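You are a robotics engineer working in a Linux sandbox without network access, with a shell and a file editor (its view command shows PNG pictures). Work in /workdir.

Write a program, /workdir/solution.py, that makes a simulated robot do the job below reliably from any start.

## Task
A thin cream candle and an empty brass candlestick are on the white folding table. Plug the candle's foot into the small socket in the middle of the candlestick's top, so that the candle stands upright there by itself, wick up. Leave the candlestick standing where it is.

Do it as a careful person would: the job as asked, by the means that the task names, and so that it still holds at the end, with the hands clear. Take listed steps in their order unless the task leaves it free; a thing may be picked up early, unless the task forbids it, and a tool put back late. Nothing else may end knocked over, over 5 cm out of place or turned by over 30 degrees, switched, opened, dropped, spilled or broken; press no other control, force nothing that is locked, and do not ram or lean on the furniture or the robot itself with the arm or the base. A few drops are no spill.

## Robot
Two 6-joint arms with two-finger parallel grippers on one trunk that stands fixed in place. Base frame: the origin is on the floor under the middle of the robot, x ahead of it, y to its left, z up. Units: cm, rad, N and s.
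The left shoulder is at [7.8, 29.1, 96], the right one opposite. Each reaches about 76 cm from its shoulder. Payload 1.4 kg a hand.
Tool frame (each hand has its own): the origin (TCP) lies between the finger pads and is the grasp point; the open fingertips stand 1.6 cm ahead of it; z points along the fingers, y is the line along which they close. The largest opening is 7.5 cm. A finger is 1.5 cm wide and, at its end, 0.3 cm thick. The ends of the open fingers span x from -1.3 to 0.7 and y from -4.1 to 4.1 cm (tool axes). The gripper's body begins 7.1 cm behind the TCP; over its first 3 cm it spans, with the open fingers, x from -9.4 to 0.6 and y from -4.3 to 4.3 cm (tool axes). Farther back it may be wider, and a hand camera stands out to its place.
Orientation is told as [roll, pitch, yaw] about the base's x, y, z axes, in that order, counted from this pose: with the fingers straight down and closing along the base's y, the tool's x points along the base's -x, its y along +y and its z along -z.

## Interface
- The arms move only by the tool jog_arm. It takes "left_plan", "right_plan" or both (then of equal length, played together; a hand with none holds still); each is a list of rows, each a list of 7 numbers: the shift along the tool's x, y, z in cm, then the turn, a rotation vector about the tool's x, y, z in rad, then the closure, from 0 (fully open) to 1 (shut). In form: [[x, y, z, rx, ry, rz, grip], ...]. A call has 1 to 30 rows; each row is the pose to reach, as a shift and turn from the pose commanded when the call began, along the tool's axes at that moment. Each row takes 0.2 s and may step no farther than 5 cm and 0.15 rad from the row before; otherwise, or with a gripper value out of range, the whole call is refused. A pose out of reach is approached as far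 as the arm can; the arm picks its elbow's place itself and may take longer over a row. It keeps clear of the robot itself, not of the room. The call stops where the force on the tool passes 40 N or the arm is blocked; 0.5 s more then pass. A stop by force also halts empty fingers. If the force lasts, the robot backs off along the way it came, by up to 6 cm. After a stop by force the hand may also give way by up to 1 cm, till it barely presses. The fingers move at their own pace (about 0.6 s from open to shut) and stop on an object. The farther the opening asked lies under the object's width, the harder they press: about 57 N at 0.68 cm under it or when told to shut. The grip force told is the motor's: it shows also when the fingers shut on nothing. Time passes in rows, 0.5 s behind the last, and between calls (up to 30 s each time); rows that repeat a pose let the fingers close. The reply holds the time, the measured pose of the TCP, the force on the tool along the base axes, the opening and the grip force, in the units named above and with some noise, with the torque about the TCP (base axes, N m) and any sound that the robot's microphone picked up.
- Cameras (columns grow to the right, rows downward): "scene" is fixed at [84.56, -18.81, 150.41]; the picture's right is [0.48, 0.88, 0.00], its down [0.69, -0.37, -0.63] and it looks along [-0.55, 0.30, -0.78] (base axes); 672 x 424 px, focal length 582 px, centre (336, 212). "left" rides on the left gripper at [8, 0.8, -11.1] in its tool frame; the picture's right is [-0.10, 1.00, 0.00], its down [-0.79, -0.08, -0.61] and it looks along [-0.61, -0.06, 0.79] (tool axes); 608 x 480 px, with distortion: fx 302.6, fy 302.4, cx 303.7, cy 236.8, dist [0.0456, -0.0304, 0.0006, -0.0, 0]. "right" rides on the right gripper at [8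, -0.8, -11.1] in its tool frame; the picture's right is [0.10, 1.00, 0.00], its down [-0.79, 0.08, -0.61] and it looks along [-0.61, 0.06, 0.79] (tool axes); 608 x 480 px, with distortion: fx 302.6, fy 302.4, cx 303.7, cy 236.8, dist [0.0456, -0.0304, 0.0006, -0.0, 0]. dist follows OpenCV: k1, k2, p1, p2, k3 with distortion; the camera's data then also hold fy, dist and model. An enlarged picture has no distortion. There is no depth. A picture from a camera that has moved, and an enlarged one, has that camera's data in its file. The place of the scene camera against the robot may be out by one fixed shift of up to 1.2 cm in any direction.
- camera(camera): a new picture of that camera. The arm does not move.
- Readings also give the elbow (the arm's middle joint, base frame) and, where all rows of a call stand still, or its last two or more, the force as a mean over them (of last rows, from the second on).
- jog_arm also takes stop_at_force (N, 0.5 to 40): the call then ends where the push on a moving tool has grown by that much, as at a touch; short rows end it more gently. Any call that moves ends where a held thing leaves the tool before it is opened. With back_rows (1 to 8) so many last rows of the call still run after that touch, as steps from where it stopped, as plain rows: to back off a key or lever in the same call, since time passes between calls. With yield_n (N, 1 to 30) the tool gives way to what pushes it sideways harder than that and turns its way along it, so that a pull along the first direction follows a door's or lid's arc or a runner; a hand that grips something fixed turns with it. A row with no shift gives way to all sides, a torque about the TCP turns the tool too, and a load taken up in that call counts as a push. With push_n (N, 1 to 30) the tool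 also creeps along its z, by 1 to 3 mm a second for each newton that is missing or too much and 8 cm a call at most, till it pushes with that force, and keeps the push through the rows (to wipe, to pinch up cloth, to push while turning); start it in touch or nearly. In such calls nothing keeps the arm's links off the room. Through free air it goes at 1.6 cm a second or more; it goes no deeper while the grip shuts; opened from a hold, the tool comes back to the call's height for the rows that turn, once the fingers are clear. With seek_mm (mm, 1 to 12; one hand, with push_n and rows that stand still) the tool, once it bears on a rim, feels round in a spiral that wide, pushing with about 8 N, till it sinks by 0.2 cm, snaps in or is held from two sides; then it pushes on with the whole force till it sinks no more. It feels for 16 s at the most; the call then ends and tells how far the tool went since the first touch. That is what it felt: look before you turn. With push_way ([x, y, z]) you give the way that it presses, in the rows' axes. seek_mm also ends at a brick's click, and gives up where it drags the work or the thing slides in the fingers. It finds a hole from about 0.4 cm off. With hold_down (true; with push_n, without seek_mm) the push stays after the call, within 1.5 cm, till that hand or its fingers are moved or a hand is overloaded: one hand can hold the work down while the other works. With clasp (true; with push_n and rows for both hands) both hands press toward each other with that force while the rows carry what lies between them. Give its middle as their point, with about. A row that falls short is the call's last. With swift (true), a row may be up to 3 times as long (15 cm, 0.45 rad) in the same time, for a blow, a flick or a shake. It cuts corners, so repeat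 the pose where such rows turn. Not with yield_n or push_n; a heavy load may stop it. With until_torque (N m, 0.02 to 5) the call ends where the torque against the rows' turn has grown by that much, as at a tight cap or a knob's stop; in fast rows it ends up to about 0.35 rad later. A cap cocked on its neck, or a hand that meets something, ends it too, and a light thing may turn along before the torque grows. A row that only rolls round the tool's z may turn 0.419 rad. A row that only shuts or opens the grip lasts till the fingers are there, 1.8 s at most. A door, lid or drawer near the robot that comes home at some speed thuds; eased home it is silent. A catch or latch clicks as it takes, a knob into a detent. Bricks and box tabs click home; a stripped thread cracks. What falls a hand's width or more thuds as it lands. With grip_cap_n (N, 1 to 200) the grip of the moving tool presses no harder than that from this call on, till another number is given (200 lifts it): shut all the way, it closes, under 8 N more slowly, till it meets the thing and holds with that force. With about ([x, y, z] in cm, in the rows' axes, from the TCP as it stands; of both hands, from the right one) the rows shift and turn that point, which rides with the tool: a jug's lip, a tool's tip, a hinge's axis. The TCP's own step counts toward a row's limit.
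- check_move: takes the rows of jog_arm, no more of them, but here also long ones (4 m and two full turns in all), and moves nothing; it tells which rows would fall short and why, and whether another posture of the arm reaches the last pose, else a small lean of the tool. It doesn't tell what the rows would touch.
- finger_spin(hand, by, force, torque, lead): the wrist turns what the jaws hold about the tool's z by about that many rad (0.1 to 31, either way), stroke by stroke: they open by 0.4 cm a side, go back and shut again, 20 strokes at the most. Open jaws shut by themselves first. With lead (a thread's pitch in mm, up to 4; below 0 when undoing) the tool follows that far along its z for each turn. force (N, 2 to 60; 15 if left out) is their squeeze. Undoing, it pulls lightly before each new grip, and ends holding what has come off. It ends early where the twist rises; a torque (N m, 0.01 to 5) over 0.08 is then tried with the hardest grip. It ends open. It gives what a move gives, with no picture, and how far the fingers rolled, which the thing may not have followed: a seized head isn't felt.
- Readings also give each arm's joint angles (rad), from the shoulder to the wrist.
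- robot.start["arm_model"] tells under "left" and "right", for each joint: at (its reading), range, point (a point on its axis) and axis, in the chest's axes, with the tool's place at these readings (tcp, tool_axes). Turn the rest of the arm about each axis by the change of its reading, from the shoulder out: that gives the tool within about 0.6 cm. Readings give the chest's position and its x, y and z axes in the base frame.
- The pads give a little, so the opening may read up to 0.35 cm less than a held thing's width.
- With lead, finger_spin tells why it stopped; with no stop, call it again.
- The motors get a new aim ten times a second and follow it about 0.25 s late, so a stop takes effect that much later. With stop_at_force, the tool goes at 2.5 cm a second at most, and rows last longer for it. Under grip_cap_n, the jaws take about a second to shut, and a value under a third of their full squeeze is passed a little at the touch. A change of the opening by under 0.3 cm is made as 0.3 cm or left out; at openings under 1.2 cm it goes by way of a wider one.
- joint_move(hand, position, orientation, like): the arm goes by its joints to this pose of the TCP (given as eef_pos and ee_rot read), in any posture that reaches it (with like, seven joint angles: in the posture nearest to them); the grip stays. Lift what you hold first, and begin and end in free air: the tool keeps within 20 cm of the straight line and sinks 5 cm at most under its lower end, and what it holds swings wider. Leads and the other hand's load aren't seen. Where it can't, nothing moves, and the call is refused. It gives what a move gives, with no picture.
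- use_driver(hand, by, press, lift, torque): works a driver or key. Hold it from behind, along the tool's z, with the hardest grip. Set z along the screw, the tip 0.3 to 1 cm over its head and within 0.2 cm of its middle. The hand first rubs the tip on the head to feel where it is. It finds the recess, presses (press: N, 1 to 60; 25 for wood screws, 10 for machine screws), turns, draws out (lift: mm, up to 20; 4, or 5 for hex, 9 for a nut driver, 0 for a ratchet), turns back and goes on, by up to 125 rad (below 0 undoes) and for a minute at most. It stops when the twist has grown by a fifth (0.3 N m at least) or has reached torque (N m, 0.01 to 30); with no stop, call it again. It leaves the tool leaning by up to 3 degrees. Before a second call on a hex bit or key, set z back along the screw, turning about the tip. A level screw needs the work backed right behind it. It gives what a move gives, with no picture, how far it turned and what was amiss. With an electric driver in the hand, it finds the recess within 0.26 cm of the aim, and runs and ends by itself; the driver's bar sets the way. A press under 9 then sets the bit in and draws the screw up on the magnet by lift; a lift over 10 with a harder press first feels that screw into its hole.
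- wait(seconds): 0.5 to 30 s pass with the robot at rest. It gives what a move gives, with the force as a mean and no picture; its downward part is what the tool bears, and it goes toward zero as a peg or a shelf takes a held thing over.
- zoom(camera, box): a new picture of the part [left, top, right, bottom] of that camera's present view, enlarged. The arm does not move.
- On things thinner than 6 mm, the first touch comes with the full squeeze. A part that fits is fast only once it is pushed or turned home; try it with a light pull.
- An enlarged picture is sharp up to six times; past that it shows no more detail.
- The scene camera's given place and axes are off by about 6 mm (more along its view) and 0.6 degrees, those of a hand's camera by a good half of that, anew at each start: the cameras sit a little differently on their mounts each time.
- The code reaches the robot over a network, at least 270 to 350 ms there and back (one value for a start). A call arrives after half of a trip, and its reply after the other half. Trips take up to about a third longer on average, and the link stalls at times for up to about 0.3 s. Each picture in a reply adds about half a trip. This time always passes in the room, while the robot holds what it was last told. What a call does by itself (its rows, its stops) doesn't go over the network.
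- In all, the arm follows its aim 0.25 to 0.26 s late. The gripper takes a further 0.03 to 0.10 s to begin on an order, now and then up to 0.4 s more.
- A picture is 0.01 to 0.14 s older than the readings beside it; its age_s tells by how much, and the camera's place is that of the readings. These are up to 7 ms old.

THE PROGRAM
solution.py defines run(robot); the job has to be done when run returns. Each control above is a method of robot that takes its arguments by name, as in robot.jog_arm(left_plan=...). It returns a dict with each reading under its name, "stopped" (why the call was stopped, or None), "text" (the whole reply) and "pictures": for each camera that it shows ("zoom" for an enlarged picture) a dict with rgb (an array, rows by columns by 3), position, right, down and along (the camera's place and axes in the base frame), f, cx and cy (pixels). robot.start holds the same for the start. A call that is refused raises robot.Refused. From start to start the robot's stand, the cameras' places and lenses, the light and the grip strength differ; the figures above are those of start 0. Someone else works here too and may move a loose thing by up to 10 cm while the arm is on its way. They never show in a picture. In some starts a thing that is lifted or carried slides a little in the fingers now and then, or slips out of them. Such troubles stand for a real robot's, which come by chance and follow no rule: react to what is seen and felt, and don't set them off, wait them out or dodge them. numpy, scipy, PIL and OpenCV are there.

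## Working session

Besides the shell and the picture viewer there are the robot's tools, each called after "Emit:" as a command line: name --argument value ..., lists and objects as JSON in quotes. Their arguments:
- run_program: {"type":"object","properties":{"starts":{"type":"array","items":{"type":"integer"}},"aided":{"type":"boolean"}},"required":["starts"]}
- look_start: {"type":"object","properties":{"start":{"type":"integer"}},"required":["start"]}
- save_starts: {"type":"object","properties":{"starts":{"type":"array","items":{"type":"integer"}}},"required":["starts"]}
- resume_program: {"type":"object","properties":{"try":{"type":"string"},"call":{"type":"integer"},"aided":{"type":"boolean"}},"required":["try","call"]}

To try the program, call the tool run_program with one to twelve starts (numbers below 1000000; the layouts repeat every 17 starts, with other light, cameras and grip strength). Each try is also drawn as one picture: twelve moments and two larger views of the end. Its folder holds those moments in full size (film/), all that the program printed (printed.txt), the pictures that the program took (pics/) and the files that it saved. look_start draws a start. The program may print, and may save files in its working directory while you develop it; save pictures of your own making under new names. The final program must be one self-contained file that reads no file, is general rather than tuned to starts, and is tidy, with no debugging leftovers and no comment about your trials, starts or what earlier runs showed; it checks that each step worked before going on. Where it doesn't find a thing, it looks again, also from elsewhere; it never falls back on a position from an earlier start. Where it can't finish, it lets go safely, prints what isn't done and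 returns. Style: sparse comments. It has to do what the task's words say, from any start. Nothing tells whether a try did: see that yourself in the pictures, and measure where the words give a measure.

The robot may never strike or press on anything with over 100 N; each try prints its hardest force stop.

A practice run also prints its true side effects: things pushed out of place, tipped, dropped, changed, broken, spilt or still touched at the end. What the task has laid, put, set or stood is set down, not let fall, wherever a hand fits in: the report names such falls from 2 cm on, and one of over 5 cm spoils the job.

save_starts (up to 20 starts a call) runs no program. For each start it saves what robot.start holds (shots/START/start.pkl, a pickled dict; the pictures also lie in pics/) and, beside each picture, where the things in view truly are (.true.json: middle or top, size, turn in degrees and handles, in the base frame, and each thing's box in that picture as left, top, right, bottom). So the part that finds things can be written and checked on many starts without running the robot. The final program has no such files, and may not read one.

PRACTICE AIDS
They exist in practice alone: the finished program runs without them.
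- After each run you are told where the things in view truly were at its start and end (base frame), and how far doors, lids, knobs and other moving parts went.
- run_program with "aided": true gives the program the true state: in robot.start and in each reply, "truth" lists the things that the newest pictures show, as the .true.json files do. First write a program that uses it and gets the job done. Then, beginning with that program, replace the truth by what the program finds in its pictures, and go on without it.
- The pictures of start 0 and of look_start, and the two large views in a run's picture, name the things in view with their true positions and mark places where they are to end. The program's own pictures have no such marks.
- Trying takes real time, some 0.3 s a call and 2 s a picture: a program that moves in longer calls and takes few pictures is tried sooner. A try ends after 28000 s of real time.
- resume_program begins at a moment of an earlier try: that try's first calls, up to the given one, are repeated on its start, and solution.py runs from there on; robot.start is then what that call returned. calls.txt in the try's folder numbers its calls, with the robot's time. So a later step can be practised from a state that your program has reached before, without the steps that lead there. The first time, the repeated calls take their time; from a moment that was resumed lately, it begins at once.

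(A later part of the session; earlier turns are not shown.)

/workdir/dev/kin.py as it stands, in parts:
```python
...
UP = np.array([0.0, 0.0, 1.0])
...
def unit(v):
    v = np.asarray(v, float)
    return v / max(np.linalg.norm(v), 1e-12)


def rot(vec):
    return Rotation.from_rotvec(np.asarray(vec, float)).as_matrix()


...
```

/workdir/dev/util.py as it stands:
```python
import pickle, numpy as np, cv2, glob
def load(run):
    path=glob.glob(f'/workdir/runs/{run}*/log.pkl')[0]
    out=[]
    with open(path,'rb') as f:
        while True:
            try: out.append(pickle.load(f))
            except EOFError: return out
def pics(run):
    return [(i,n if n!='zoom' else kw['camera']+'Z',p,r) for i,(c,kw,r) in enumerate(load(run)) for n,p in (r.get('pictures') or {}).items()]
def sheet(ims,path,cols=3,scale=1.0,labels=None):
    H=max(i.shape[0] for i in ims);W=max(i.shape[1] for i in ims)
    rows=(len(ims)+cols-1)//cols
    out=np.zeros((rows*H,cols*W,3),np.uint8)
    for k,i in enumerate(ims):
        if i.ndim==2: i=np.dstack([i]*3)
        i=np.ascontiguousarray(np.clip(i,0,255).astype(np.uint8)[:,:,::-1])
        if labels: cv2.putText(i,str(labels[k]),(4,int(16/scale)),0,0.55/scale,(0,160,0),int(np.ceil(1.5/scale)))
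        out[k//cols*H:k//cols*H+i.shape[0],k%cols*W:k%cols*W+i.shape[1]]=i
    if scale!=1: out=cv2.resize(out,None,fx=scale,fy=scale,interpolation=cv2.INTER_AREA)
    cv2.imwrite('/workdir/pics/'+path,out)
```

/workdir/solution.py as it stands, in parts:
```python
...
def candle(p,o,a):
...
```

```bash
cd /workdir/dev
cat > see.py <<'EOF'
import cv2
from kin import *

TABLE_Z = 76.0
RADIUS, LENGTH = 1.0, 9.5
STICK_HEIGHT, BORE_RADIUS, BORE_DEPTH = 14.7, 1.07, 1.9
# Profiles as (radius, height); the candle's origin is its foot, the candlestick's the middle of its rim.
CANDLE = np.array([(0, 0), (0.84, 0), (0.99, 0.15), (0.99, 9.35), (0.84, 9.5), (0, 9.5)])
STICK = np.array([(0, 0), (3.47, 0), (3.47, 0.8), (0.85, 2.05), (1.34, 6.0), (0.76, 10.03),
                  (1.75, 12.53), (1.36, 12.53), (1.36, 14.7), (0, 14.7)]) - (0, STICK_HEIGHT)


def rows_unit(v):
    return v / np.maximum(np.linalg.norm(v, axis=-1, keepdims=True), 1e-9)


def turn_onto(a, b):
    across = np.cross(a, b)
    return rot(unit(across) * np.arctan2(np.linalg.norm(across), a @ b))


def blur(image, sigma):
    return cv2.GaussianBlur(image.astype(np.float32), (0, 0), sigma)


def ramp(values, low, high):
    return np.clip((values - low) / (high - low), 0, 1).astype(np.float32)


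def sample(image, uv):
    flat = np.asarray(uv, np.float32).reshape(-1, uv.shape[-2], 2)
    out = cv2.remap(image, flat[..., 0], flat[..., 1], cv2.INTER_LINEAR, borderMode=cv2.BORDER_REPLICATE)
    return out.reshape(uv.shape[:-1] + image.shape[2:])


class Lens:
    def __init__(self, picture):
        self.pos = np.array(picture["position"], float)
        axes = np.array([picture["right"], picture["down"], picture["along"]], float).T
        self.axes = Rotation.from_matrix(axes).as_matrix()
        self.f = np.array([picture["f"], picture.get("fy", picture["f"])])
        self.centre = np.array([picture["cx"], picture["cy"]]) - 0.5
        self.dist = np.array(picture.get("dist", np.zeros(5)), float)
        self.size = np.array(np.shape(picture["rgb"])[1::-1])

    def project(self, points):
        local = (np.asarray(points) - self.pos) @ self.axes
        xy = local[..., :2] / np.maximum(local[..., 2:], 0.1)
        r2 = np.minimum((xy ** 2).sum(-1, keepdims=True), 2.0)
        return xy * (1 + self.dist[0] * r2 + self.dist[1] * r2 ** 2) * self.f + self.centre

    def shows(self, uv, margin=3):
        return ((uv >= margin) & (uv <= self.size - 1 - margin)).all(-1)

    def scale(self, point):
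        return self.f[0] / max((point - self.pos) @ self.axes[:, 2], 1.0)


class View(Lens):
    """A picture with its colour classes, taken against the white that it shows."""

    def __init__(self, picture):
        super().__init__(picture)
        rgb = blur(np.asarray(picture["rgb"]), 0.8)
        pale = (rgb.min(2) > 0.68 * rgb.max(2)) & (rgb.mean(2) > 90)
        rgb = rgb / (np.median(rgb[pale], axis=0) if pale.sum() > 500 else 180.0)
        r, g, b = np.moveaxis(rgb, 2, 0)
        self.light = rgb.mean(2).astype(np.float32)
        self.tone = np.dstack([self.light, 2.5 * (g - b), 1.5 * (r - g)]).astype(np.float32)
        red, yellow = np.log((r + 0.05) / (g + 0.05)), np.log((g + 0.05) / (b + 0.05))
        self.brass = ramp(yellow - 0.8 * red, 0.17, 0.4)
        self.pale = ramp(np.abs(red + yellow), 0.42, 0.3) * ramp(self.light, 0.35, 0.5)
        self.warmth = (yellow - 0.4 * red).astype(np.float32)
        self.cream = ramp(blur(self.warmth, 1.0), 0.015, 0.055) * self.pale


def outline(profile, origin, axis, eye, gap):
    """Points of a turned shape's silhouette and their outward normals."""
    height = (eye - origin) @ axis
    front = unit(eye - origin - height * axis)
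    away = (eye - origin) @ front
    r, h = profile.T
    dr, dh = np.diff(r), np.diff(h)
    marks = []
    for i in range(len(dr)):
        count = int(np.hypot(dr[i], dh[i]) / gap)
        if dh[i] > 0 and count:
            cos = (r[i] - dr[i] * (h[i] - height) / dh[i]) / away
            if abs(cos) < 1:
                marks += [(i, (k + 0.5) / count, side * np.arccos(cos), 0) for k in range(count) for side in (1, -1)]
        if i and dr[i - 1] * dh[i] > dh[i - 1] * dr[i]:
            angles = np.linspace(-np.pi, np.pi, int(2 * np.pi * r[i] / gap), endpoint=False)
            facing = [dh[j] * (away * np.cos(angles) - r[i]) - dr[j] * (height - h[i]) for j in (i - 1, i)]
            marks += [(i, 0, angle, 1) for angle in angles[facing[0] * facing[1] < 0]]
    i, part, angle, ring = np.array(marks).T[:, :, None]
    i = i.astype(int)
    radial = np.cos(angle) * front + np.sin(angle) * np.cross(axis, front)
    points = origin + radial * (r[i] + part * dr[i]) + axis * (h[i] + part * dh[i])
    rays = rows_unit(points - eye)
    normals = rows_unit(np.cross(np.where(ring > 0, np.cross(axis, radial), radial * dr[i] + axis * dh[i]), rays))
    faces = [rows_unit(radial * dh[j] - axis * dr[j]) for j in (i, i - 1)]
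    normals *= np.sign((normals * (faces[0] + ring * faces[1])).sum(1, keepdims=True))
    probes = (points + 0.08 * normals - origin)[:, None] + rays[:, None] * np.linspace(-12, 12, 97)[:, None]
    level = probes @ axis
    solid = np.interp(level, h + 1e-6 * np.arange(len(h)), r, left=0, right=0)
    free = ((probes ** 2).sum(-1) - level ** 2 >= solid ** 2).all(1)
    return points[free], normals[free]


def flat_outline(view, points, normals):
    uv = view.project(points)
    return uv, rows_unit(view.project(points + 0.01 * normals) - uv)


def match(view, profile, guesses, reach, turn, sizes):
    """Best placing of the silhouette near the guesses: shifted by `reach` cm, turned and resized in the picture."""
    brass = profile is STICK
    middle = guesses[0][0] + guesses[0][1] * (0 if brass else 4)
    shrink = min(1.0, (10 if brass else 14) / view.scale(middle))
    pixel = shrink * view.scale(middle)
    tone, area = (cv2.resize(m, None, fx=shrink, fy=shrink, interpolation=cv2.INTER_AREA)
                  for m in (view.tone, view.brass if brass else view.cream))
    gx, gy = (cv2.Sobel(blur(tone, 0.6), cv2.CV_32F, *d) / 8 for d in ((1, 0), (0, 1)))
    span = int(reach * pixel) + 1
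    pad = 2 * span + 1
    edge_maps = []
    for angle in np.arange(8) * np.pi / 8:
        across = np.linalg.norm(gx * np.cos(angle) + gy * np.sin(angle), axis=2)
        along = np.linalg.norm(gy * np.cos(angle) - gx * np.sin(angle), axis=2)
        edge = blur(np.maximum(across - along, 0) / (across + 0.02), 0.6)
        edge_maps.append(np.pad(edge * (0.5 if brass else 1.0), pad, constant_values=0.15))
    inner, outer = np.pad(0.5 * area, pad, constant_values=0.25), np.pad(-0.5 * area, pad)
    limit = np.array(area.shape[::-1]) + span

    def add(total, maps, spots):
        for image, (u, v) in zip(maps, np.clip(np.rint(spots), -span - 1, limit).astype(int) + pad):
            total += image[v - span:v + span + 1, u - span:u + span + 1]

    grid = np.arange(-span, span + 1) / span
    off_centre = 0.03 * (grid[:, None] ** 2 + grid ** 2)
    best = (-np.inf,)
    for origin, axis in guesses:
        points, normals = outline(profile, origin, axis, view.pos, 0.35)
        sight = unit(middle - view.pos)
        for angle in np.linspace(-turn, turn, 2 * int(np.ceil(turn / 0.035)) + 1):
            spin = rot(sight * angle)
            for size in sizes:
                centre = view.pos + (middle - view.pos) / size
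                uv, n = flat_outline(view, centre + (points - middle) @ spin.T, normals @ spin.T)
                uv = (uv + 0.5) * shrink - 0.5
                bins = np.rint(np.arctan2(n[:, 1], n[:, 0]) * 8 / np.pi).astype(int) % 8
                total = np.zeros((pad, pad), np.float32)
                add(total, [edge_maps[b] for b in bins], uv)
                add(total, [inner] * len(uv), uv - n * max(1.5, 0.25 * pixel))
                add(total, [outer] * len(uv), uv + n * max(1.5, 0.25 * pixel))
                total = total / len(uv) - off_centre
                v, u = np.unravel_index(total.argmax(), total.shape)
                if total[v, u] > best[0]:
                    shift = view.axes[:, :2] @ (u - span, v - span) / (pixel * size)
                    best = (total[v, u], centre + shift + spin @ (origin - middle), spin @ axis)
    return best[1:]


def find_edges(view, uv, n, width, brass):
    """The strongest edge along each normal: its offset in pixels and its strength."""
    steps = np.arange(-width - 1, width + 1.01, 0.5)
    lines = uv[:, None] + n[:, None] * steps[:, None]
    spread = [lines + k * (n[:, ::-1] * (1, -1))[:, None] for k in (-3, -1.5, 0, 1.5, 3)]
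    tone = np.mean([sample(view.tone, s) for s in spread], 0)
    strength = np.linalg.norm(tone[:, 2:] - tone[:, :-2], axis=2)
    if brass:
        drop = sample(view.brass, lines - 3 * n[:, None]) - sample(view.brass, lines + 3 * n[:, None])
        strength *= 0.05 + ramp(drop[:, 1:-1], 0.0, 0.6)
    rows = np.arange(len(uv))
    peak = (strength * np.exp(-0.4 * (steps[1:-1] / width) ** 2))[:, 1:-1].argmax(1) + 1
    a, b, c = (strength[rows, peak + k] for k in (-1, 0, 1))
    offset = steps[peak + 1] + 0.5 * np.clip(0.5 * (a - c) / np.minimum(a - 2 * b + c, -1e-6), -1, 1)
    return offset, b * (b >= np.maximum(a, c) * 0.98)


class Fit:
    """A shape's pose in one picture, refined on its edges, with the share of the outline that was met."""

    def __init__(self, view, profile, origin, axis, tilt_slack=0.15):
        self.view, self.origin, self.axis = view, origin, axis
        brass = profile is STICK
        scale = view.scale(origin)
        across = np.linalg.svd(axis[None])[2][1:]
        prior = np.array([1 / 2.0] * 3 + [1 / tilt_slack] * 2) ** 2
        moved = np.zeros(5)
        self.met = self.level = self.side = np.zeros(0)
        for width in (0.3 * scale, 0.2 * scale, 0.1 * scale, 0, 0):
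            width = max(np.rint(width), 2.5)
            points, normals = outline(profile, self.origin, self.axis, view.pos, min(0.14, 8 / scale))
            uv, n = flat_outline(view, points, normals)
            seen = view.shows(uv, 5)
            if seen.sum() < 12:
                self.met = self.level = self.side = np.zeros(0)
                return
            points, normals, uv, n = points[seen], normals[seen], uv[seen], n[seen]
            offset, strength = find_edges(view, uv, n, width, brass)
            motions = list(np.eye(3)) + [np.cross(a, points - self.origin) for a in across]
            jac = np.array([((view.project(points + 1e-3 * m) - uv) * n).sum(1) / 1e-3 for m in motions]).T
            trust = ramp(strength, 0.0, 0.08 if brass else 0.025)
            step = np.zeros(5)
            for spread in np.geomspace(width / 2, max(0.5, width / 8), 8):
                weight = 0.5 * trust / (1 + ((offset - jac @ step) / spread) ** 2) ** 2
                normal = jac.T @ (jac * weight[:, None]) + np.diag(prior)
                step = np.linalg.solve(normal, jac.T @ (weight * offset) - prior * moved)
            moved += step
            self.level = (points - self.origin) @ self.axis
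            self.origin, self.axis = self.origin + step[:3], rot(step[3:] @ across) @ self.axis
        self.met = (np.abs(offset - jac @ step) < max(1.0, 0.035 * scale)) & (trust > 0.35)
        self.side = normals @ unit(np.cross(self.axis, self.origin - view.pos))
        self.colour = sample(view.brass if brass else view.cream, (uv - n * max(2, 0.3 * scale))[None])[0]

    def share(self, low=-np.inf, high=np.inf, part="sides"):
        """Met share of the outline between two heights: of the worse long side, or of the end."""
        band = (self.level >= low) & (self.level <= high)
        groups = [abs(self.side) < 0.85] if part == "end" else [self.side > 0.85, self.side < -0.85]
        return min(self.met[band & g].mean() if (band & g).sum() >= 4 else 0.0 for g in groups)

    def tint(self, low=-np.inf, high=np.inf):
        band = (self.level >= low) & (self.level <= high)
        return self.colour[band].mean() if band.any() else 0.0


def fit_stick(view, top, axis=UP, reach=3.0, turn=0.12, sizes=(0.92, 1.0, 1.08), tilt_slack=0.1):
    return Fit(view, STICK, *match(view, STICK, [(top, axis)], reach, turn, sizes), tilt_slack)


def fit_candle(view, guesses, reach=2.0, turn=0.1, sizes=(0.93, 1.0, 1.07), tilt_slack=0.15):
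    return Fit(view, CANDLE, *match(view, CANDLE, guesses, reach, turn, sizes), tilt_slack)


def table_grid(step, z):
    x, y = np.meshgrid(np.arange(30, 100, step), np.arange(-45, 45, step), indexing="ij")
    return np.dstack([x, y, np.full_like(x, z)])


def peaks(score, count, apart, floor):
    score = score.copy()
    for _ in range(count):
        i, j = np.unravel_index(score.argmax(), score.shape)
        if score[i, j] < floor:
            return
        yield i, j
        score[max(0, i - apart):i + apart, max(0, j - apart):j + apart] = -np.inf


def stick_candidates(view):
    """Rim positions at which the picture has a brass column with nothing like it to either side."""
    found = []
    for drop in (0.0, -3.0, 3.0):
        tops = table_grid(0.6, TABLE_Z + STICK_HEIGHT + drop)
        side = rows_unit(np.cross(tops - view.pos, UP))
        score = np.zeros(tops.shape[:2])
        levels = (-0.5, -1.5, -2.5, -3.5, -5.5, -7, -8.5, -10, -11.5, -14)
        for level in levels:
            radius = np.interp(level, STICK[:, 1], STICK[:, 0])
            spots = [view.project(tops + UP * level + side * k) for k in (-radius / 2, radius / 2, -radius - 1.2, radius + 1.2)]
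            a, b, c, d = (sample(view.brass, s) * view.shows(s) for s in spots)
            score += ((a + b) - (c + d)) / (2 * len(levels))
        found += [(score[p] - 0.01 * abs(drop), tops[p]) for p in peaks(score, 2, 10, 0.35)]
    return [top for _, top in sorted(found, key=lambda f: -f[0])[:3]]


def candle_candidates(view):
    """(foot, axis) of cream bars lying on the white table; which end is which is still open."""
    step = 0.25
    grid = table_grid(step, TABLE_Z + RADIUS)
    uv = view.project(grid)
    pale = sample(view.pale, uv) * view.shows(uv)
    warmth = sample(view.warmth, uv)
    around = blur(warmth * pale, 16) / (blur(pale, 16) + 1e-3)
    cream = np.clip((warmth - around) / 0.05, -0.3, 1) * pale
    i, j = np.meshgrid(*[np.arange(-30, 31) * step] * 2, indexing="ij")
    scores = []
    angles = np.arange(18) * np.pi / 18
    for angle in angles:
        u, v = i * np.cos(angle) + j * np.sin(angle), j * np.cos(angle) - i * np.sin(angle)
        parts = [(abs(u) < 4.3) & (abs(v) < 0.7), (abs(u) < 4.3) & (abs(v - 2.6) < 0.6), (abs(u) < 4.3) & (abs(v + 2.6) < 0.6),
                 (abs(abs(u) - 6.3) < 0.8) & (abs(v) < 0.7)]
        bar, left, right, ends = (cv2.filter2D(cream, -1, (p / p.sum()).astype(np.float32)) for p in parts)
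        scores.append(bar - np.maximum(np.maximum(left, right), 0) - 0.5 * np.maximum(ends, 0))
    scores = np.array(scores)
    found = []
    for p in peaks(scores.max(0) * ramp(blur(pale, 16), 0.25, 0.5), 3, 20, 0.25):
        angle = angles[scores[:, p[0], p[1]].argmax()]
        axis = np.array([np.cos(angle), np.sin(angle), 0.0])
        found.append((grid[p] - axis * LENGTH / 2, axis))
    return found


def wick_sign(fit):
    """+1 if the wick is at the end the fit's axis points to, -1 if at the other, 0 if the picture doesn't tell."""
    view = fit.view
    scale = view.scale(fit.origin)
    size = 2 * int(0.2 * scale) + 3
    closed = cv2.morphologyEx(view.light, cv2.MORPH_CLOSE, np.ones((size, size), np.uint8))
    thin_dark = (closed - view.light) / (closed + 0.1)
    wick, bare = [], []
    for end, out in ((fit.origin + fit.axis * LENGTH, fit.axis), (fit.origin, -fit.axis)):
        sight = unit(end - view.pos)
        side = unit(np.cross(out, sight))
        spots = end + out * np.linspace(0.15, 0.85, 8)[:, None, None] + side * np.linspace(-0.25, 0.25, 11)[:, None]
        uv = view.project(spots)
        dark = np.sort((sample(thin_dark, uv) * view.shows(uv)).max(1))[-2]
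        wick.append(dark)
        bare.append(dark < 0.08 and out @ sight < 0.3 and view.shows(uv).all() and sample(view.pale, uv).mean() > 0.9)
    if max(wick) > max(0.16, 2.5 * min(wick)):
        return 1 if wick[0] > wick[1] else -1
    return int(bare[1]) - int(bare[0]) if scale > 14 else 0
EOF
cat > t_see.py <<'EOF'
from util import *
from see import *
import json,time,sys
np.set_printoptions(precision=2,suppress=True,linewidth=200)
def draw(im,v,prof,f,col=(255,0,0)):
    for u in v.project(outline(prof,f.origin,f.axis,v.pos,.2)[0]): cv2.circle(im,tuple(int(round(x)) for x in np.clip(u,-9999,9999)),1,col,-1)
if __name__=='__main__':
  for s in range(17):
    d=pickle.load(open(f'../shots/{s}/start.pkl','rb')); T=json.load(open(f'../shots/{s}/pics/000_scene.true.json'))['things']
    C,S=[np.array(t['centre']) for t in T]
    for cam in ('scene','right','left'):
        t=time.time(); v=View(d['pictures'][cam]); out=f'{s} {cam:5s}'
        for top in stick_candidates(v)[:1]:
            f=fit_stick(v,top,reach=2); out+=f' S{top-S-[0,0,7.4]} fit{f.origin-S-[0,0,7.4]} {f.share():.2f} {f.tint():.2f}'
        for foot,ax in candle_candidates(v):
            f=fit_candle(v,[(foot,ax)],1.5,.14,tilt_slack=.05); out+=f' | C{f.origin+f.axis*4.75-C} {f.share():.2f} {f.share(high=1,part="end"):.1f} {f.share(low=8.5,part="end"):.1f} t{f.tint():.1f} w{wick_sign(f)*f.axis[1]:.0f}'
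        print(out,f'{time.time()-t:.1f}s')
EOF
python3 t_see.py
```

```text
0 scene S[-0.8 -0.2  0. ] fit[-0.97  0.25  0.5 ] 0.54 0.68 | C[-1.15  0.23  0.01] 0.97 0.6 0.9 t0.9 w-1 | C[-3.21  5.08 -6.06] 0.34 0.5 0.4 t0.5 w0 | C[-2.72 -3.48 -5.13] 0.24 0.3 0.6 t0.5 w0 2.3s
0 right S[-17.  -41.6   0. ] fit[-14.79 -44.39  -2.13] 0.01 0.39 | C[ 0.02  0.15 -2.06] 0.00 0.9 0.9 t0.9 w-1 | C[-4.9   3.92  2.26] 0.28 0.4 0.7 t0.4 w0 | C[ 1.77 -3.92 -3.04] 0.16 0.0 0.4 t0.5 w0 2.4s
0 left  S[-0.2 -0.2  0. ] fit[ 1.75 -0.71 -0.96] 0.96 0.74 | C[  9.61 -38.03  -3.78] 0.29 0.7 0.4 t0.7 w0 | C[ 0.09 -3.21 -3.65] 0.27 1.0 0.2 t0.3 w0 | C[ -2.32 -31.61  -1.89] 0.00 0.3 0.5 t0.6 w-1 2.1s
1 scene S[-1.6  1.6  0. ] fit[-1.13  1.23  1.22] 0.98 0.82 | C[-1.54  1.38  0.26] 0.99 0.8 0.9 t0.9 w-1 | C[-5.14  6.35 -5.6 ] 0.28 0.8 0.0 t0.5 w-1 | C[-3.59 -0.94 -4.01] 0.37 0.0 0.4 t0.5 w0 2.2s
1 right S[ -8.8 -50.   -3. ] fit[ -6.33 -51.61  -5.68] 0.07 0.23 | C[ 4.7   2.52 -2.86] 0.75 0.1 1.0 t0.7 w0 | C[ 3.33 -1.8  -2.67] 0.22 0.0 0.6 t0.4 w0 | C[-20.4   25.01  -2.39] 0.00 0.3 0.4 t0.2 w0 2.3s
1 left  S[ 2.6  0.4 -3. ] fit[ 2.41  0.4  -3.21] 0.76 0.77 | C[ -6.46 -30.96  -2.35] 0.36 0.5 0.7 t0.7 w-1 | C[  4.51 -34.43  -3.32] 0.39 0.7 0.3 t0.7 w0 | C[33.14  8.3  -3.21] 0.11 0.3 0.2 t0.3 w-0 2.4s
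2 scene S[-0.6  0.4  0. ] fit[-0.51  0.28  0.39] 0.99 0.86 | C[-0.52  0.25  0.22] 0.96 0.6 1.0 t0.9 w-1 | C[-1.94 -0.72 -3.21] 0.36 0.1 0.6 t0.5 w0 | C[-0.34  3.88 -0.82] 0.32 0.5 0.6 t0.5 w0 2.3s
2 right S[-0.6 -3.2  0. ] fit[ 2.86 -2.17 -1.58] 0.50 0.54 | C[ 0.34 -2.45 -0.32] 0.09 0.7 0.8 t0.9 w-1 | C[ 2.52  1.31 -2.58] 0.18 0.6 0.5 t0.6 w0 | C[-2.47 -6.39  2.47] 0.23 0.4 0.7 t0.4 w1 2.1s
2 left  S[-19.2 -36.2   0. ] fit[-21.99 -33.86   2.32] 0.04 0.21 | C[ 4.21 -0.99 -4.26] 0.13 1.0 0.7 t1.0 w0 | C[-15.66 -31.77  -2.76] 0.15 0.0 0.3 t1.0 w0 | C[ -0.09 -38.68  -3.04] 0.36 0.4 0.3 t0.6 w0 2.3s
3 scene S[-1.6  2.6 -3. ] fit[ 1.04 -0.34  0.96] 0.96 0.84 | C[ 0.53 -0.08  0.23] 1.00 0.6 0.8 t0.9 w-1 | C[-2.59 -1.67 -3.67] 0.26 0.0 0.3 t0.5 w0 | C[-2.43  6.03 -4.85] 0.36 0.2 0.2 t0.5 w0 2.4s
3 right S[-16.6 -53.2  -3. ] fit[-14.43 -55.52  -6.01] 0.04 0.47 | C[-0.2  -1.09 -2.52] 0.15 0.7 0.8 t0.8 w-1 | C[ 0.5   2.38 -2.69] 0.32 0.2 0.9 t0.5 w0 | C[ 0.   -4.93 -2.69] 0.27 0.0 0.5 t0.5 w0 2.4s
3 left  S[ 2.   0.2 -3. ] fit[ 3.88  0.93 -4.99] 0.45 0.70 | C[ 2.56 -0.39 -2.88] 0.19 0.0 1.0 t0.5 w0 | C[ -5.47 -32.73  -1.9 ] 0.06 0.0 0.6 t0.7 w0 | C[ 10.82 -42.08  -3.01] 0.11 0.5 0.1 t0.5 w0 2.2s
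4 scene S[-2.6  3.4 -3. ] fit[0.32 1.01 0.87] 0.98 0.87 | C[-0.61  1.41 -0.13] 1.00 0.8 1.0 t0.9 w-1 | C[-3.78  6.87 -4.43] 0.35 0.3 0.8 t0.6 w0 | C[-3.1  -1.32 -3.19] 0.31 0.1 0.6 t0.5 w0 2.2s
4 right S[-11.  -45.8   3. ] fit[-12.68 -44.55   4.98] 0.00 0.37 | C[ 3.68  1.95 -4.51] 0.82 0.7 0.9 t0.8 w0 | C[ 3.07  5.54 -3.73] 0.29 0.5 0.0 t0.4 w0 | C[ 0.17 -2.95 -1.88] 0.36 0.0 0.6 t0.4 w0 2.2s
4 left  S[-0.2  1.6  0. ] fit[ 1.07  1.45 -0.56] 0.89 0.78 | C[  2.83 -32.58  -2.26] 0.11 0.5 0.8 t0.7 w0 | C[ 12.71 -36.84  -2.44] 0.24 0.3 0.2 t0.8 w0 | C[-17.15 -17.45  -2.78] 0.00 0.0 0.3 t0.3 w0 2.1s
5 scene S[-2.8  2.8 -3. ] fit[-1.35  1.14 -0.76] 0.98 0.87 | C[-1.64  1.17 -1.22] 0.99 0.9 1.0 t0.8 w-1 | C[-3.76  6.63 -5.05] 0.28 0.4 0.5 t0.5 w0 | C[-2.6  -2.1  -3.19] 0.19 0.0 0.2 t0.5 w0 2.3s
5 right S[-21.4 -38.6   0. ] fit[-19.58 -41.51  -2.09] 0.01 0.41 | C[1.27 3.01 0.5 ] 0.01 0.7 0.8 t0.7 w-1 | C[ 6.59  7.71 -3.24] 0.36 0.2 0.4 t0.5 w0 | C[ 5.8   0.4  -3.17] 0.54 0.0 0.1 t0.5 w0 2.2s
5 left  S[ 0.8 -0.8 -3. ] fit[-0.27 -0.71 -2.27] 1.00 0.87 | C[ -0.4  -35.06   0.44] 0.07 0.0 0.4 t0.6 w0 | C[-12.48 -27.69  -2.48] 0.19 0.0 0.1 t0.5 w0 | C[-22.9  -14.2   -2.62] 0.00 0.5 0.6 t0.2 w0 3.0s
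6 scene S[-1.2  2.2 -3. ] fit[ 0.15 -0.18  0.28] 0.94 0.80 | C[ 0.32 -0.65  0.84] 0.99 0.6 1.0 t0.9 w-1 | C[-3.39  5.85 -6.81] 0.39 0.7 0.4 t0.5 w-1 | C[ 2.61 -5.71  4.27] 0.32 0.0 0.6 t0.5 w0 2.5s
6 right S[ 0.  -3.2  0. ] fit[ 2.67 -2.65 -0.62] 0.73 0.65 | C[ 0.41 -2.19 -0.26] 0.09 0.8 0.8 t0.8 w-1 | C[ 4.05 -6.09 -2.71] 0.22 0.2 0.5 t0.4 w0 | C[ 3.58  2.16 -2.57] 0.48 0.8 0.3 t0.5 w0 2.5s
6 left  S[-18.6   1.6   0. ] fit[-16.     2.71  -2.18] 0.09 0.20 | C[-1.52  2.07  0.81] 0.55 0.9 0.7 t0.8 w0 | C[-12.33 -31.01  -3.55] 0.47 0.8 0.8 t0.7 w1 | C[ 4.32 -3.17 -3.12] 0.36 0.2 0.6 t0.5 w0 2.0s
7 scene S[-2.2  2.  -3. ] fit[ 0.01 -0.57  0.58] 0.96 0.78 | C[-0.26 -0.45  0.  ] 0.99 0.7 1.0 t0.8 w-1 | C[-4.16  5.73 -5.5 ] 0.33 0.5 0.0 t0.5 w0 | C[-3.17 -2.99 -4.23] 0.26 0.5 0.5 t0.5 w0 2.1s
7 right S[-16. -49.  -3.] fit[-14.02 -51.19  -6.28] 0.07 0.48 | C[-2.43  1.78 -1.9 ] 0.06 0.9 0.4 t0.8 w-1 | C[-1.23  5.63 -2.86] 0.41 0.5 0.0 t0.5 w0 | C[-2.31 -2.24 -2.98] 0.16 0.0 0.5 t0.3 w0 2.4s
7 left  S[ 2.  -2.2  0. ] fit[ 2.51 -2.16 -1.18] 0.50 0.78 | C[ -9.84 -31.41   2.8 ] 0.00 0.0 0.5 t0.6 w0 | C[ 11.28 -47.72  -3.03] 0.31 0.5 0.1 t0.8 w0 | C[ 7.87 -1.65 -2.22] 0.12 0.1 0.7 t0.3 w0 2.1s
8 scene S[-2.6 -1.4 -3. ] fit[ 0.39 -0.2   0.03] 0.63 0.72 | C[ 0.26 -0.19 -0.17] 0.99 1.0 0.9 t0.9 w0 | C[-2.56 -5.96 -5.93] 0.29 0.3 0.5 t0.5 w1 | C[-2.06  2.73 -6.25] 0.28 0.6 0.9 t0.5 w1 2.1s
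8 right | C[-2.94  1.91  0.19] 0.00 0.6 0.9 t0.9 w0 | C[-0.11  9.43 -2.69] 0.21 0.3 0.0 t0.5 w0 | C[-1.63 -1.62 -2.55] 0.25 0.0 0.5 t0.3 w0 1.7s
8 left  S[-3.8  1.6  0. ] fit[ 0.3   0.76 -2.58] 0.99 0.85 | C[ -4.94 -27.3   -2.22] 0.06 0.5 0.7 t0.6 w0 | C[  6.26 -37.08  -2.16] 0.00 0.0 0.4 t0.6 w0 | C[-2.45 -2.11 -2.29] 0.03 0.3 0.3 t0.1 w0 2.1s
9 scene S[-2.8  2.8 -3. ] fit[-0.88  1.42 -0.58] 0.60 0.74 | C[-0.47  1.1  -0.02] 0.97 0.6 0.8 t0.9 w-1 | C[-2.83  5.55 -5.39] 0.45 0.8 0.0 t0.5 w0 | C[-2.81 -2.46 -4.75] 0.18 0.0 0.4 t0.5 w0 2.3s
9 right S[-19.  -38.6   0. ] fit[-17.07 -41.67  -3.09] 0.02 0.43 | C[0.36 3.88 1.23] 0.10 1.0 0.8 t0.7 w-1 | C[ 5.29  8.53 -3.01] 0.57 0.6 0.0 t0.5 w0 | C[ 6.12  0.62 -2.75] 0.19 0.0 0.5 t0.4 w0 2.3s
9 left  S[ 1.4 -0.8 -3. ] fit[-0.13 -0.55 -1.22] 0.82 0.74 | C[ 2.65 -0.71 -2.79] 0.47 0.7 0.7 t0.3 w0 | C[-10.93 -34.72  -1.85] 0.28 0.4 0.1 t0.7 w0 | C[ 2.63  3.42 -3.84] 0.63 1.0 0.7 t0.3 w0 2.2s
10 scene S[-0.6  1.6  0. ] fit[-1.06  2.2  -0.36] 0.94 0.74 | C[-1.35  2.55 -1.22] 0.99 0.8 1.0 t0.9 w-1 | C[-2.53  6.82 -4.61] 0.41 0.4 0.7 t0.5 w0 | C[-2.36 -0.81 -4.48] 0.37 0.0 0.4 t0.5 w0 2.2s
10 right S[-5.4 -7.4 -3. ] fit[-1.69 -4.44 -5.76] 0.14 0.29 | C[ 0.86 -2.76 -1.47] 0.00 0.7 0.8 t0.8 w-1 | C[ 1.76  0.96 -2.12] 0.45 0.6 1.0 t0.5 w0 | C[32.76 16.76 -3.27] 0.47 0.5 0.2 t0.1 w0 2.0s
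10 left  S[-13.2   2.8   0. ] fit[-9.72  3.21 -2.19] 0.13 0.27 | C[ 0.03  4.12 -3.56] 0.07 1.0 0.9 t0.6 w0 | C[-16.62 -26.1   -2.23] 0.21 0.3 0.8 t0.8 w0 | C[-21.09  23.66  -3.95] 1.00 0.1 0.8 t0.4 w0 2.0s
11 scene S[-0.4  0.2  0. ] fit[ 0.11 -0.08  1.04] 0.62 0.68 | C[-0.8   0.07 -0.22] 1.00 0.6 0.9 t0.9 w-1 | C[-3.62  3.97 -5.51] 0.29 0.8 0.8 t0.5 w0 | C[ 0.44 -3.78  0.57] 0.30 0.0 0.2 t0.4 w0 2.3s
11 right S[-20.2 -46.6   0. ] fit[-21.22 -46.18  -0.66] 0.05 0.43 | C[0.9  1.16 1.31] 0.00 0.9 0.7 t0.8 w-1 | C[ 6.7   6.51 -2.78] 0.57 0.6 0.8 t0.5 w0 | C[ 3.97 -1.48 -2.64] 0.16 0.0 0.7 t0.5 w0 2.4s
11 left  S[0.2 2.  0. ] fit[ 2.35  1.74 -0.81] 0.42 0.58 | C[ -5.35 -29.09  -3.49] 0.18 0.3 0.0 t0.3 w0 | C[ 5.2   1.69 -2.83] 0.38 0.0 0.7 t0.3 w0 | C[-17.16 -15.94  -2.6 ] 0.00 0.6 0.4 t0.3 w0 2.6s
12 scene S[-1.8 -2.6 -3. ] fit[0.4  0.15 0.88] 0.89 0.64 | C[-2.17 -3.7  -3.3 ] 0.57 1.0 0.3 t0.7 w0 | C[-0.42  1.88  0.37] 0.26 0.5 0.8 t0.5 w0 | C[ 1.28 -3.1   3.33] 0.28 0.1 0.5 t0.3 w1 2.5s
12 right S[-18.6 -45.8   0. ] fit[-14.19 -48.24  -1.34] 0.16 0.43 | C[ 3.62  3.54 -1.61] 0.00 0.4 0.9 t0.7 w0 | C[ 5.39 -0.21 -2.68] 0.36 0.0 0.4 t0.4 w0 | C[-2.23  6.94  2.08] 0.30 0.2 0.8 t0.3 w0 2.2s
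12 left  S[ 8.4 -3.2 -3. ] fit[ 1.85 -2.03  1.19] 0.74 0.66 | C[ -9.19 -34.79  -2.93] 0.31 0.0 0.3 t0.7 w0 | C[  6.06 -42.59  -3.  ] 0.15 0.4 0.1 t0.8 w0 | C[ 10.75 -38.04  -2.32] 0.13 0.3 0.5 t0.1 w0 2.2s
13 scene S[-2.2 -3.4 -3. ] fit[-0.23 -0.89  0.04] 0.62 0.72 | C[-0.11 -0.72  0.57] 1.00 1.0 0.7 t0.9 w0 | C[0.59 2.59 0.35] 0.27 0.3 1.0 t0.5 w1 | C[-3.34 -8.13 -5.66] 0.14 0.0 0.4 t0.5 w0 2.4s
13 right S[-18.4 -57.4   0. ] fit[-16.91 -59.17  -2.76] 0.06 0.30 | C[-1.58 -1.28 -1.22] 0.10 0.2 1.0 t0.6 w0 | C[-3.49  1.46  1.86] 0.15 0.5 0.1 t0.2 w0 1.9s
13 left  S[ 5.6 -2.2 -3. ] fit[ 1.48 -1.67  0.28] 0.89 0.81 | C[ -5.04 -36.84  -2.04] 0.17 0.1 0.6 t0.7 w0 | C[ 10.53 -47.53  -2.96] 0.10 0.3 0.3 t0.8 w0 | C[ 14.07 -39.28  -3.18] 0.00 0.5 0.0 t0.3 w0 2.3s
14 scene S[ 0. -2.  0.] fit[-0.81 -2.31 -0.62] 0.92 0.65 | C[-0.6  -2.42 -0.07] 1.00 1.0 0.6 t0.9 w0 | C[-3.04 -0.71 -5.15] 0.47 0.4 0.5 t0.5 w0 | C[-4.22 -9.37 -5.96] 0.31 0.5 0.6 t0.5 w1 2.4s
14 right S[-1.2 -1.4  0. ] fit[ 2.71 -0.06 -1.61] 0.58 0.60 | C[ 3.4  -0.57 -2.31] 0.00 0.4 0.6 t0.8 w0 | C[ 4.   -4.3  -2.31] 0.31 0.6 0.7 t0.4 w0 | C[ 2.56  2.95 -2.19] 0.33 0.5 0.7 t0.5 w0 2.2s
14 left  S[-25.8 -28.4  -3. ] fit[-24.02 -30.05  -5.5 ] 0.12 0.25 | C[-0.32  1.11 -3.44] 0.06 0.8 0.7 t0.8 w0 | C[-23.05 -20.38   2.71] 0.21 0.0 0.7 t0.7 w1 | C[ -7.57 -33.7   -2.81] 0.13 0.3 0.2 t0.8 w0 2.0s
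15 scene S[ 0.2  2.6 -3. ] fit[ 4.2   7.44 -9.3 ] 0.81 0.85 | C[ 2.42  4.96 -8.14] 0.33 0.9 0.7 t0.8 w0 | C[ 3.06  8.13 -8.8 ] 0.31 0.3 0.8 t0.5 w0 | C[ -9.23 -11.34  -7.65] 0.15 0.4 0.0 t0.0 w0 2.1s
15 right S[-23.2 -44.8   0. ] fit[-22.98 -44.32  -1.16] 0.00 0.26 | C[-0.65 -0.62 -1.09] 0.09 0.1 0.9 t0.7 w0 | C[ 1.15  6.73 -2.27] 0.25 0.3 0.6 t0.3 w0 | C[-0.17 -4.19 -1.78] 0.24 0.0 0.4 t0.4 w0 2.0s
15 left  S[-5.2  0.8  0. ] fit[ 0.94  0.52 -3.57] 0.79 0.61 | C[-1.23  5.16 -2.77] 0.25 0.7 0.5 t0.4 w0 | C[-11.89 -29.42  -3.91] 0.09 0.0 0.0 t0.4 w0 | C[ -1.64 -34.92   2.26] 0.05 0.0 1.0 t0.7 w0 2.7s
16 scene S[ 0.2 -1.   0. ] fit[ 0.13 -0.68  0.44] 0.99 0.80 | C[ 0.58 -1.33 -0.22] 0.86 1.0 1.0 t0.9 w0 | C[  6.83 -24.52   4.47] 0.28 0.1 1.0 t0.6 w0 | C[ 4.54 -9.4  -6.14] 0.32 0.0 0.4 t0.5 w1 2.5s
16 right S[-17.2 -52.    0. ] fit[-14.79 -54.42  -2.26] 0.09 0.53 | C[ 0.58 -0.91 -0.08] 0.07 0.7 0.9 t0.8 w-1 | C[ 4.61  3.62 -3.28] 0.19 0.3 0.7 t0.5 w0 | C[ 4.52 -4.18 -2.96] 0.18 0.0 0.3 t0.5 w0 2.4s
16 left  S[ 1.4 -1.6 -3. ] fit[ 2.72 -2.05 -4.58] 0.51 0.82 | C[ -8.59 -34.46  -2.31] 0.14 0.3 0.6 t0.7 w0 | C[ 2.21 -2.11 -3.54] 0.32 0.4 0.9 t0.4 w0 | C[  4.05 -43.3    0.37] 0.00 0.0 0.5 t0.7 w0 2.4s
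```

```bash
cd /workdir/dev && cat > t_see2.py <<'EOF'
from t_see import *
def show(v,fits):
    im=v.rgb.copy()
    for prof,f in fits: draw(im,v,prof,f,(255,0,0) if prof is CANDLE else (0,0,255))
    return im
def V(p): v=View(p); v.rgb=p['rgb']; return v
ims=[];lab=[]
for run in ('004_start0','004_start14','004_start7'):
    S=np.array([t for t in load(run)[0][2]['truth'] if 'brass' in t['name']][0]['centre'])+[0,0,7.4]
    out=[]
    for i,n,p,r in pics(run):
        if 'Z' in n and i>1:
            v=V(p); f=fit_stick(v,S,reach=4); out.append(f'{f.share():.2f}/{f.tint():.2f}')
            if f.share()<0.7: ims.append(show(v,[(STICK,f)])); lab.append(f'{run} {i} {f.share():.2f}')
    print(*out)
ims=ims[:4];lab=lab[:4]
for i,n,p,r in pics('006'):
    if i in (20,23,24,25):
        v=V(p); f=fit_candle(v,[(np.array([61,7.9,95.2]),UP)],2.5,.12)
        print(i,n,f.origin,f.axis,'sides',f.share(),f.share(high=3.3),'foot',f.share(high=1,part='end'),'tint',f.tint(high=3.3),wick_sign(f))
        ims.append(show(v,[(CANDLE,f)])); lab.append(i)
for i,n,p,r in pics('005'):
    if i in (3,7,10,14):
        v=V(p); f=fit_candle(v,[(np.array([55,-1,77.]),np.array([0,-1.,0]))],2.5,.12)
        print(i,n,f.origin,f.axis,'sides',f.share(),f.share(high=3.3),'foot',f.share(high=1,part='end'),'tint',f.tint(high=3.3),wick_sign(f))
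        ims.append(show(v,[(CANDLE,f)])); lab.append(i)
sheet(ims,'a.png',cols=4,scale=.7,labels=lab)
EOF
python3 t_see2.py
```

```text
0.38/0.64 0.45/0.77 0.92/0.90 0.96/0.92 0.88/0.90 0.87/0.88 0.88/0.89 0.87/0.88 0.84/0.83 0.83/0.84 0.90/0.90 0.89/0.92 0.87/0.92 0.87/0.88 0.88/0.86 0.87/0.86 0.98/0.86 0.93/0.86 0.88/0.92
0.43/0.64 0.38/0.72 0.88/0.89 0.88/0.89 0.84/0.77 0.85/0.80 0.84/0.79 0.98/0.92 0.95/0.90 0.88/0.89 0.90/0.94 0.86/0.95 0.86/0.88 0.90/0.86 0.94/0.87
0.43/0.78 0.36/0.84 0.90/0.90 0.88/0.89 0.87/0.88 0.87/0.88 0.88/0.87 0.91/0.85 0.93/0.86 0.88/0.89 0.90/0.92 0.84/0.78 0.84/0.79 0.84/0.81 0.91/0.83 0.94/0.87 0.88/0.92
20 right [61.91  7.6  94.45] [-0.01 -0.    1.  ] sides 0.6716417910447762 0.6818181818181818 foot 1.0 tint 0.95483893 1
23 sceneZ [60.24  8.09 96.27] [-0.02 -0.06  1.  ] sides 0.4864864864864865 0.72 foot 1.0 tint 0.7894517 0
24 leftZ [61.41  8.36 95.5 ] [-0.04 -0.07  1.  ] sides 0.6818181818181818 1.0 foot 1.0 tint 0.9886435 1
25 rightZ [61.89  7.6  94.43] [-0.01 -0.    1.  ] sides 0.6779661016949152 1.0 foot 0.9565217391304348 tint 0.94606316 1
3 right [54.03 -1.26 76.18] [ 0.05 -1.    0.03] sides 0.9848484848484849 1.0 foot 0.9 tint 0.99135983 0
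7 right [54.06 -0.92 76.38] [ 0.06 -1.    0.01] sides 1.0 1.0 foot 1.0 tint 1.0 0
10 right [54.31 -0.9  76.44] [ 0.06 -1.    0.01] sides 1.0 1.0 foot 0.6956521739130435 tint 1.0 0
14 right [53.95 -0.86 76.53] [ 0.06 -1.    0.  ] sides 0.746268656716418 1.0 foot 0.8695652173913043 tint 1.0 0
```

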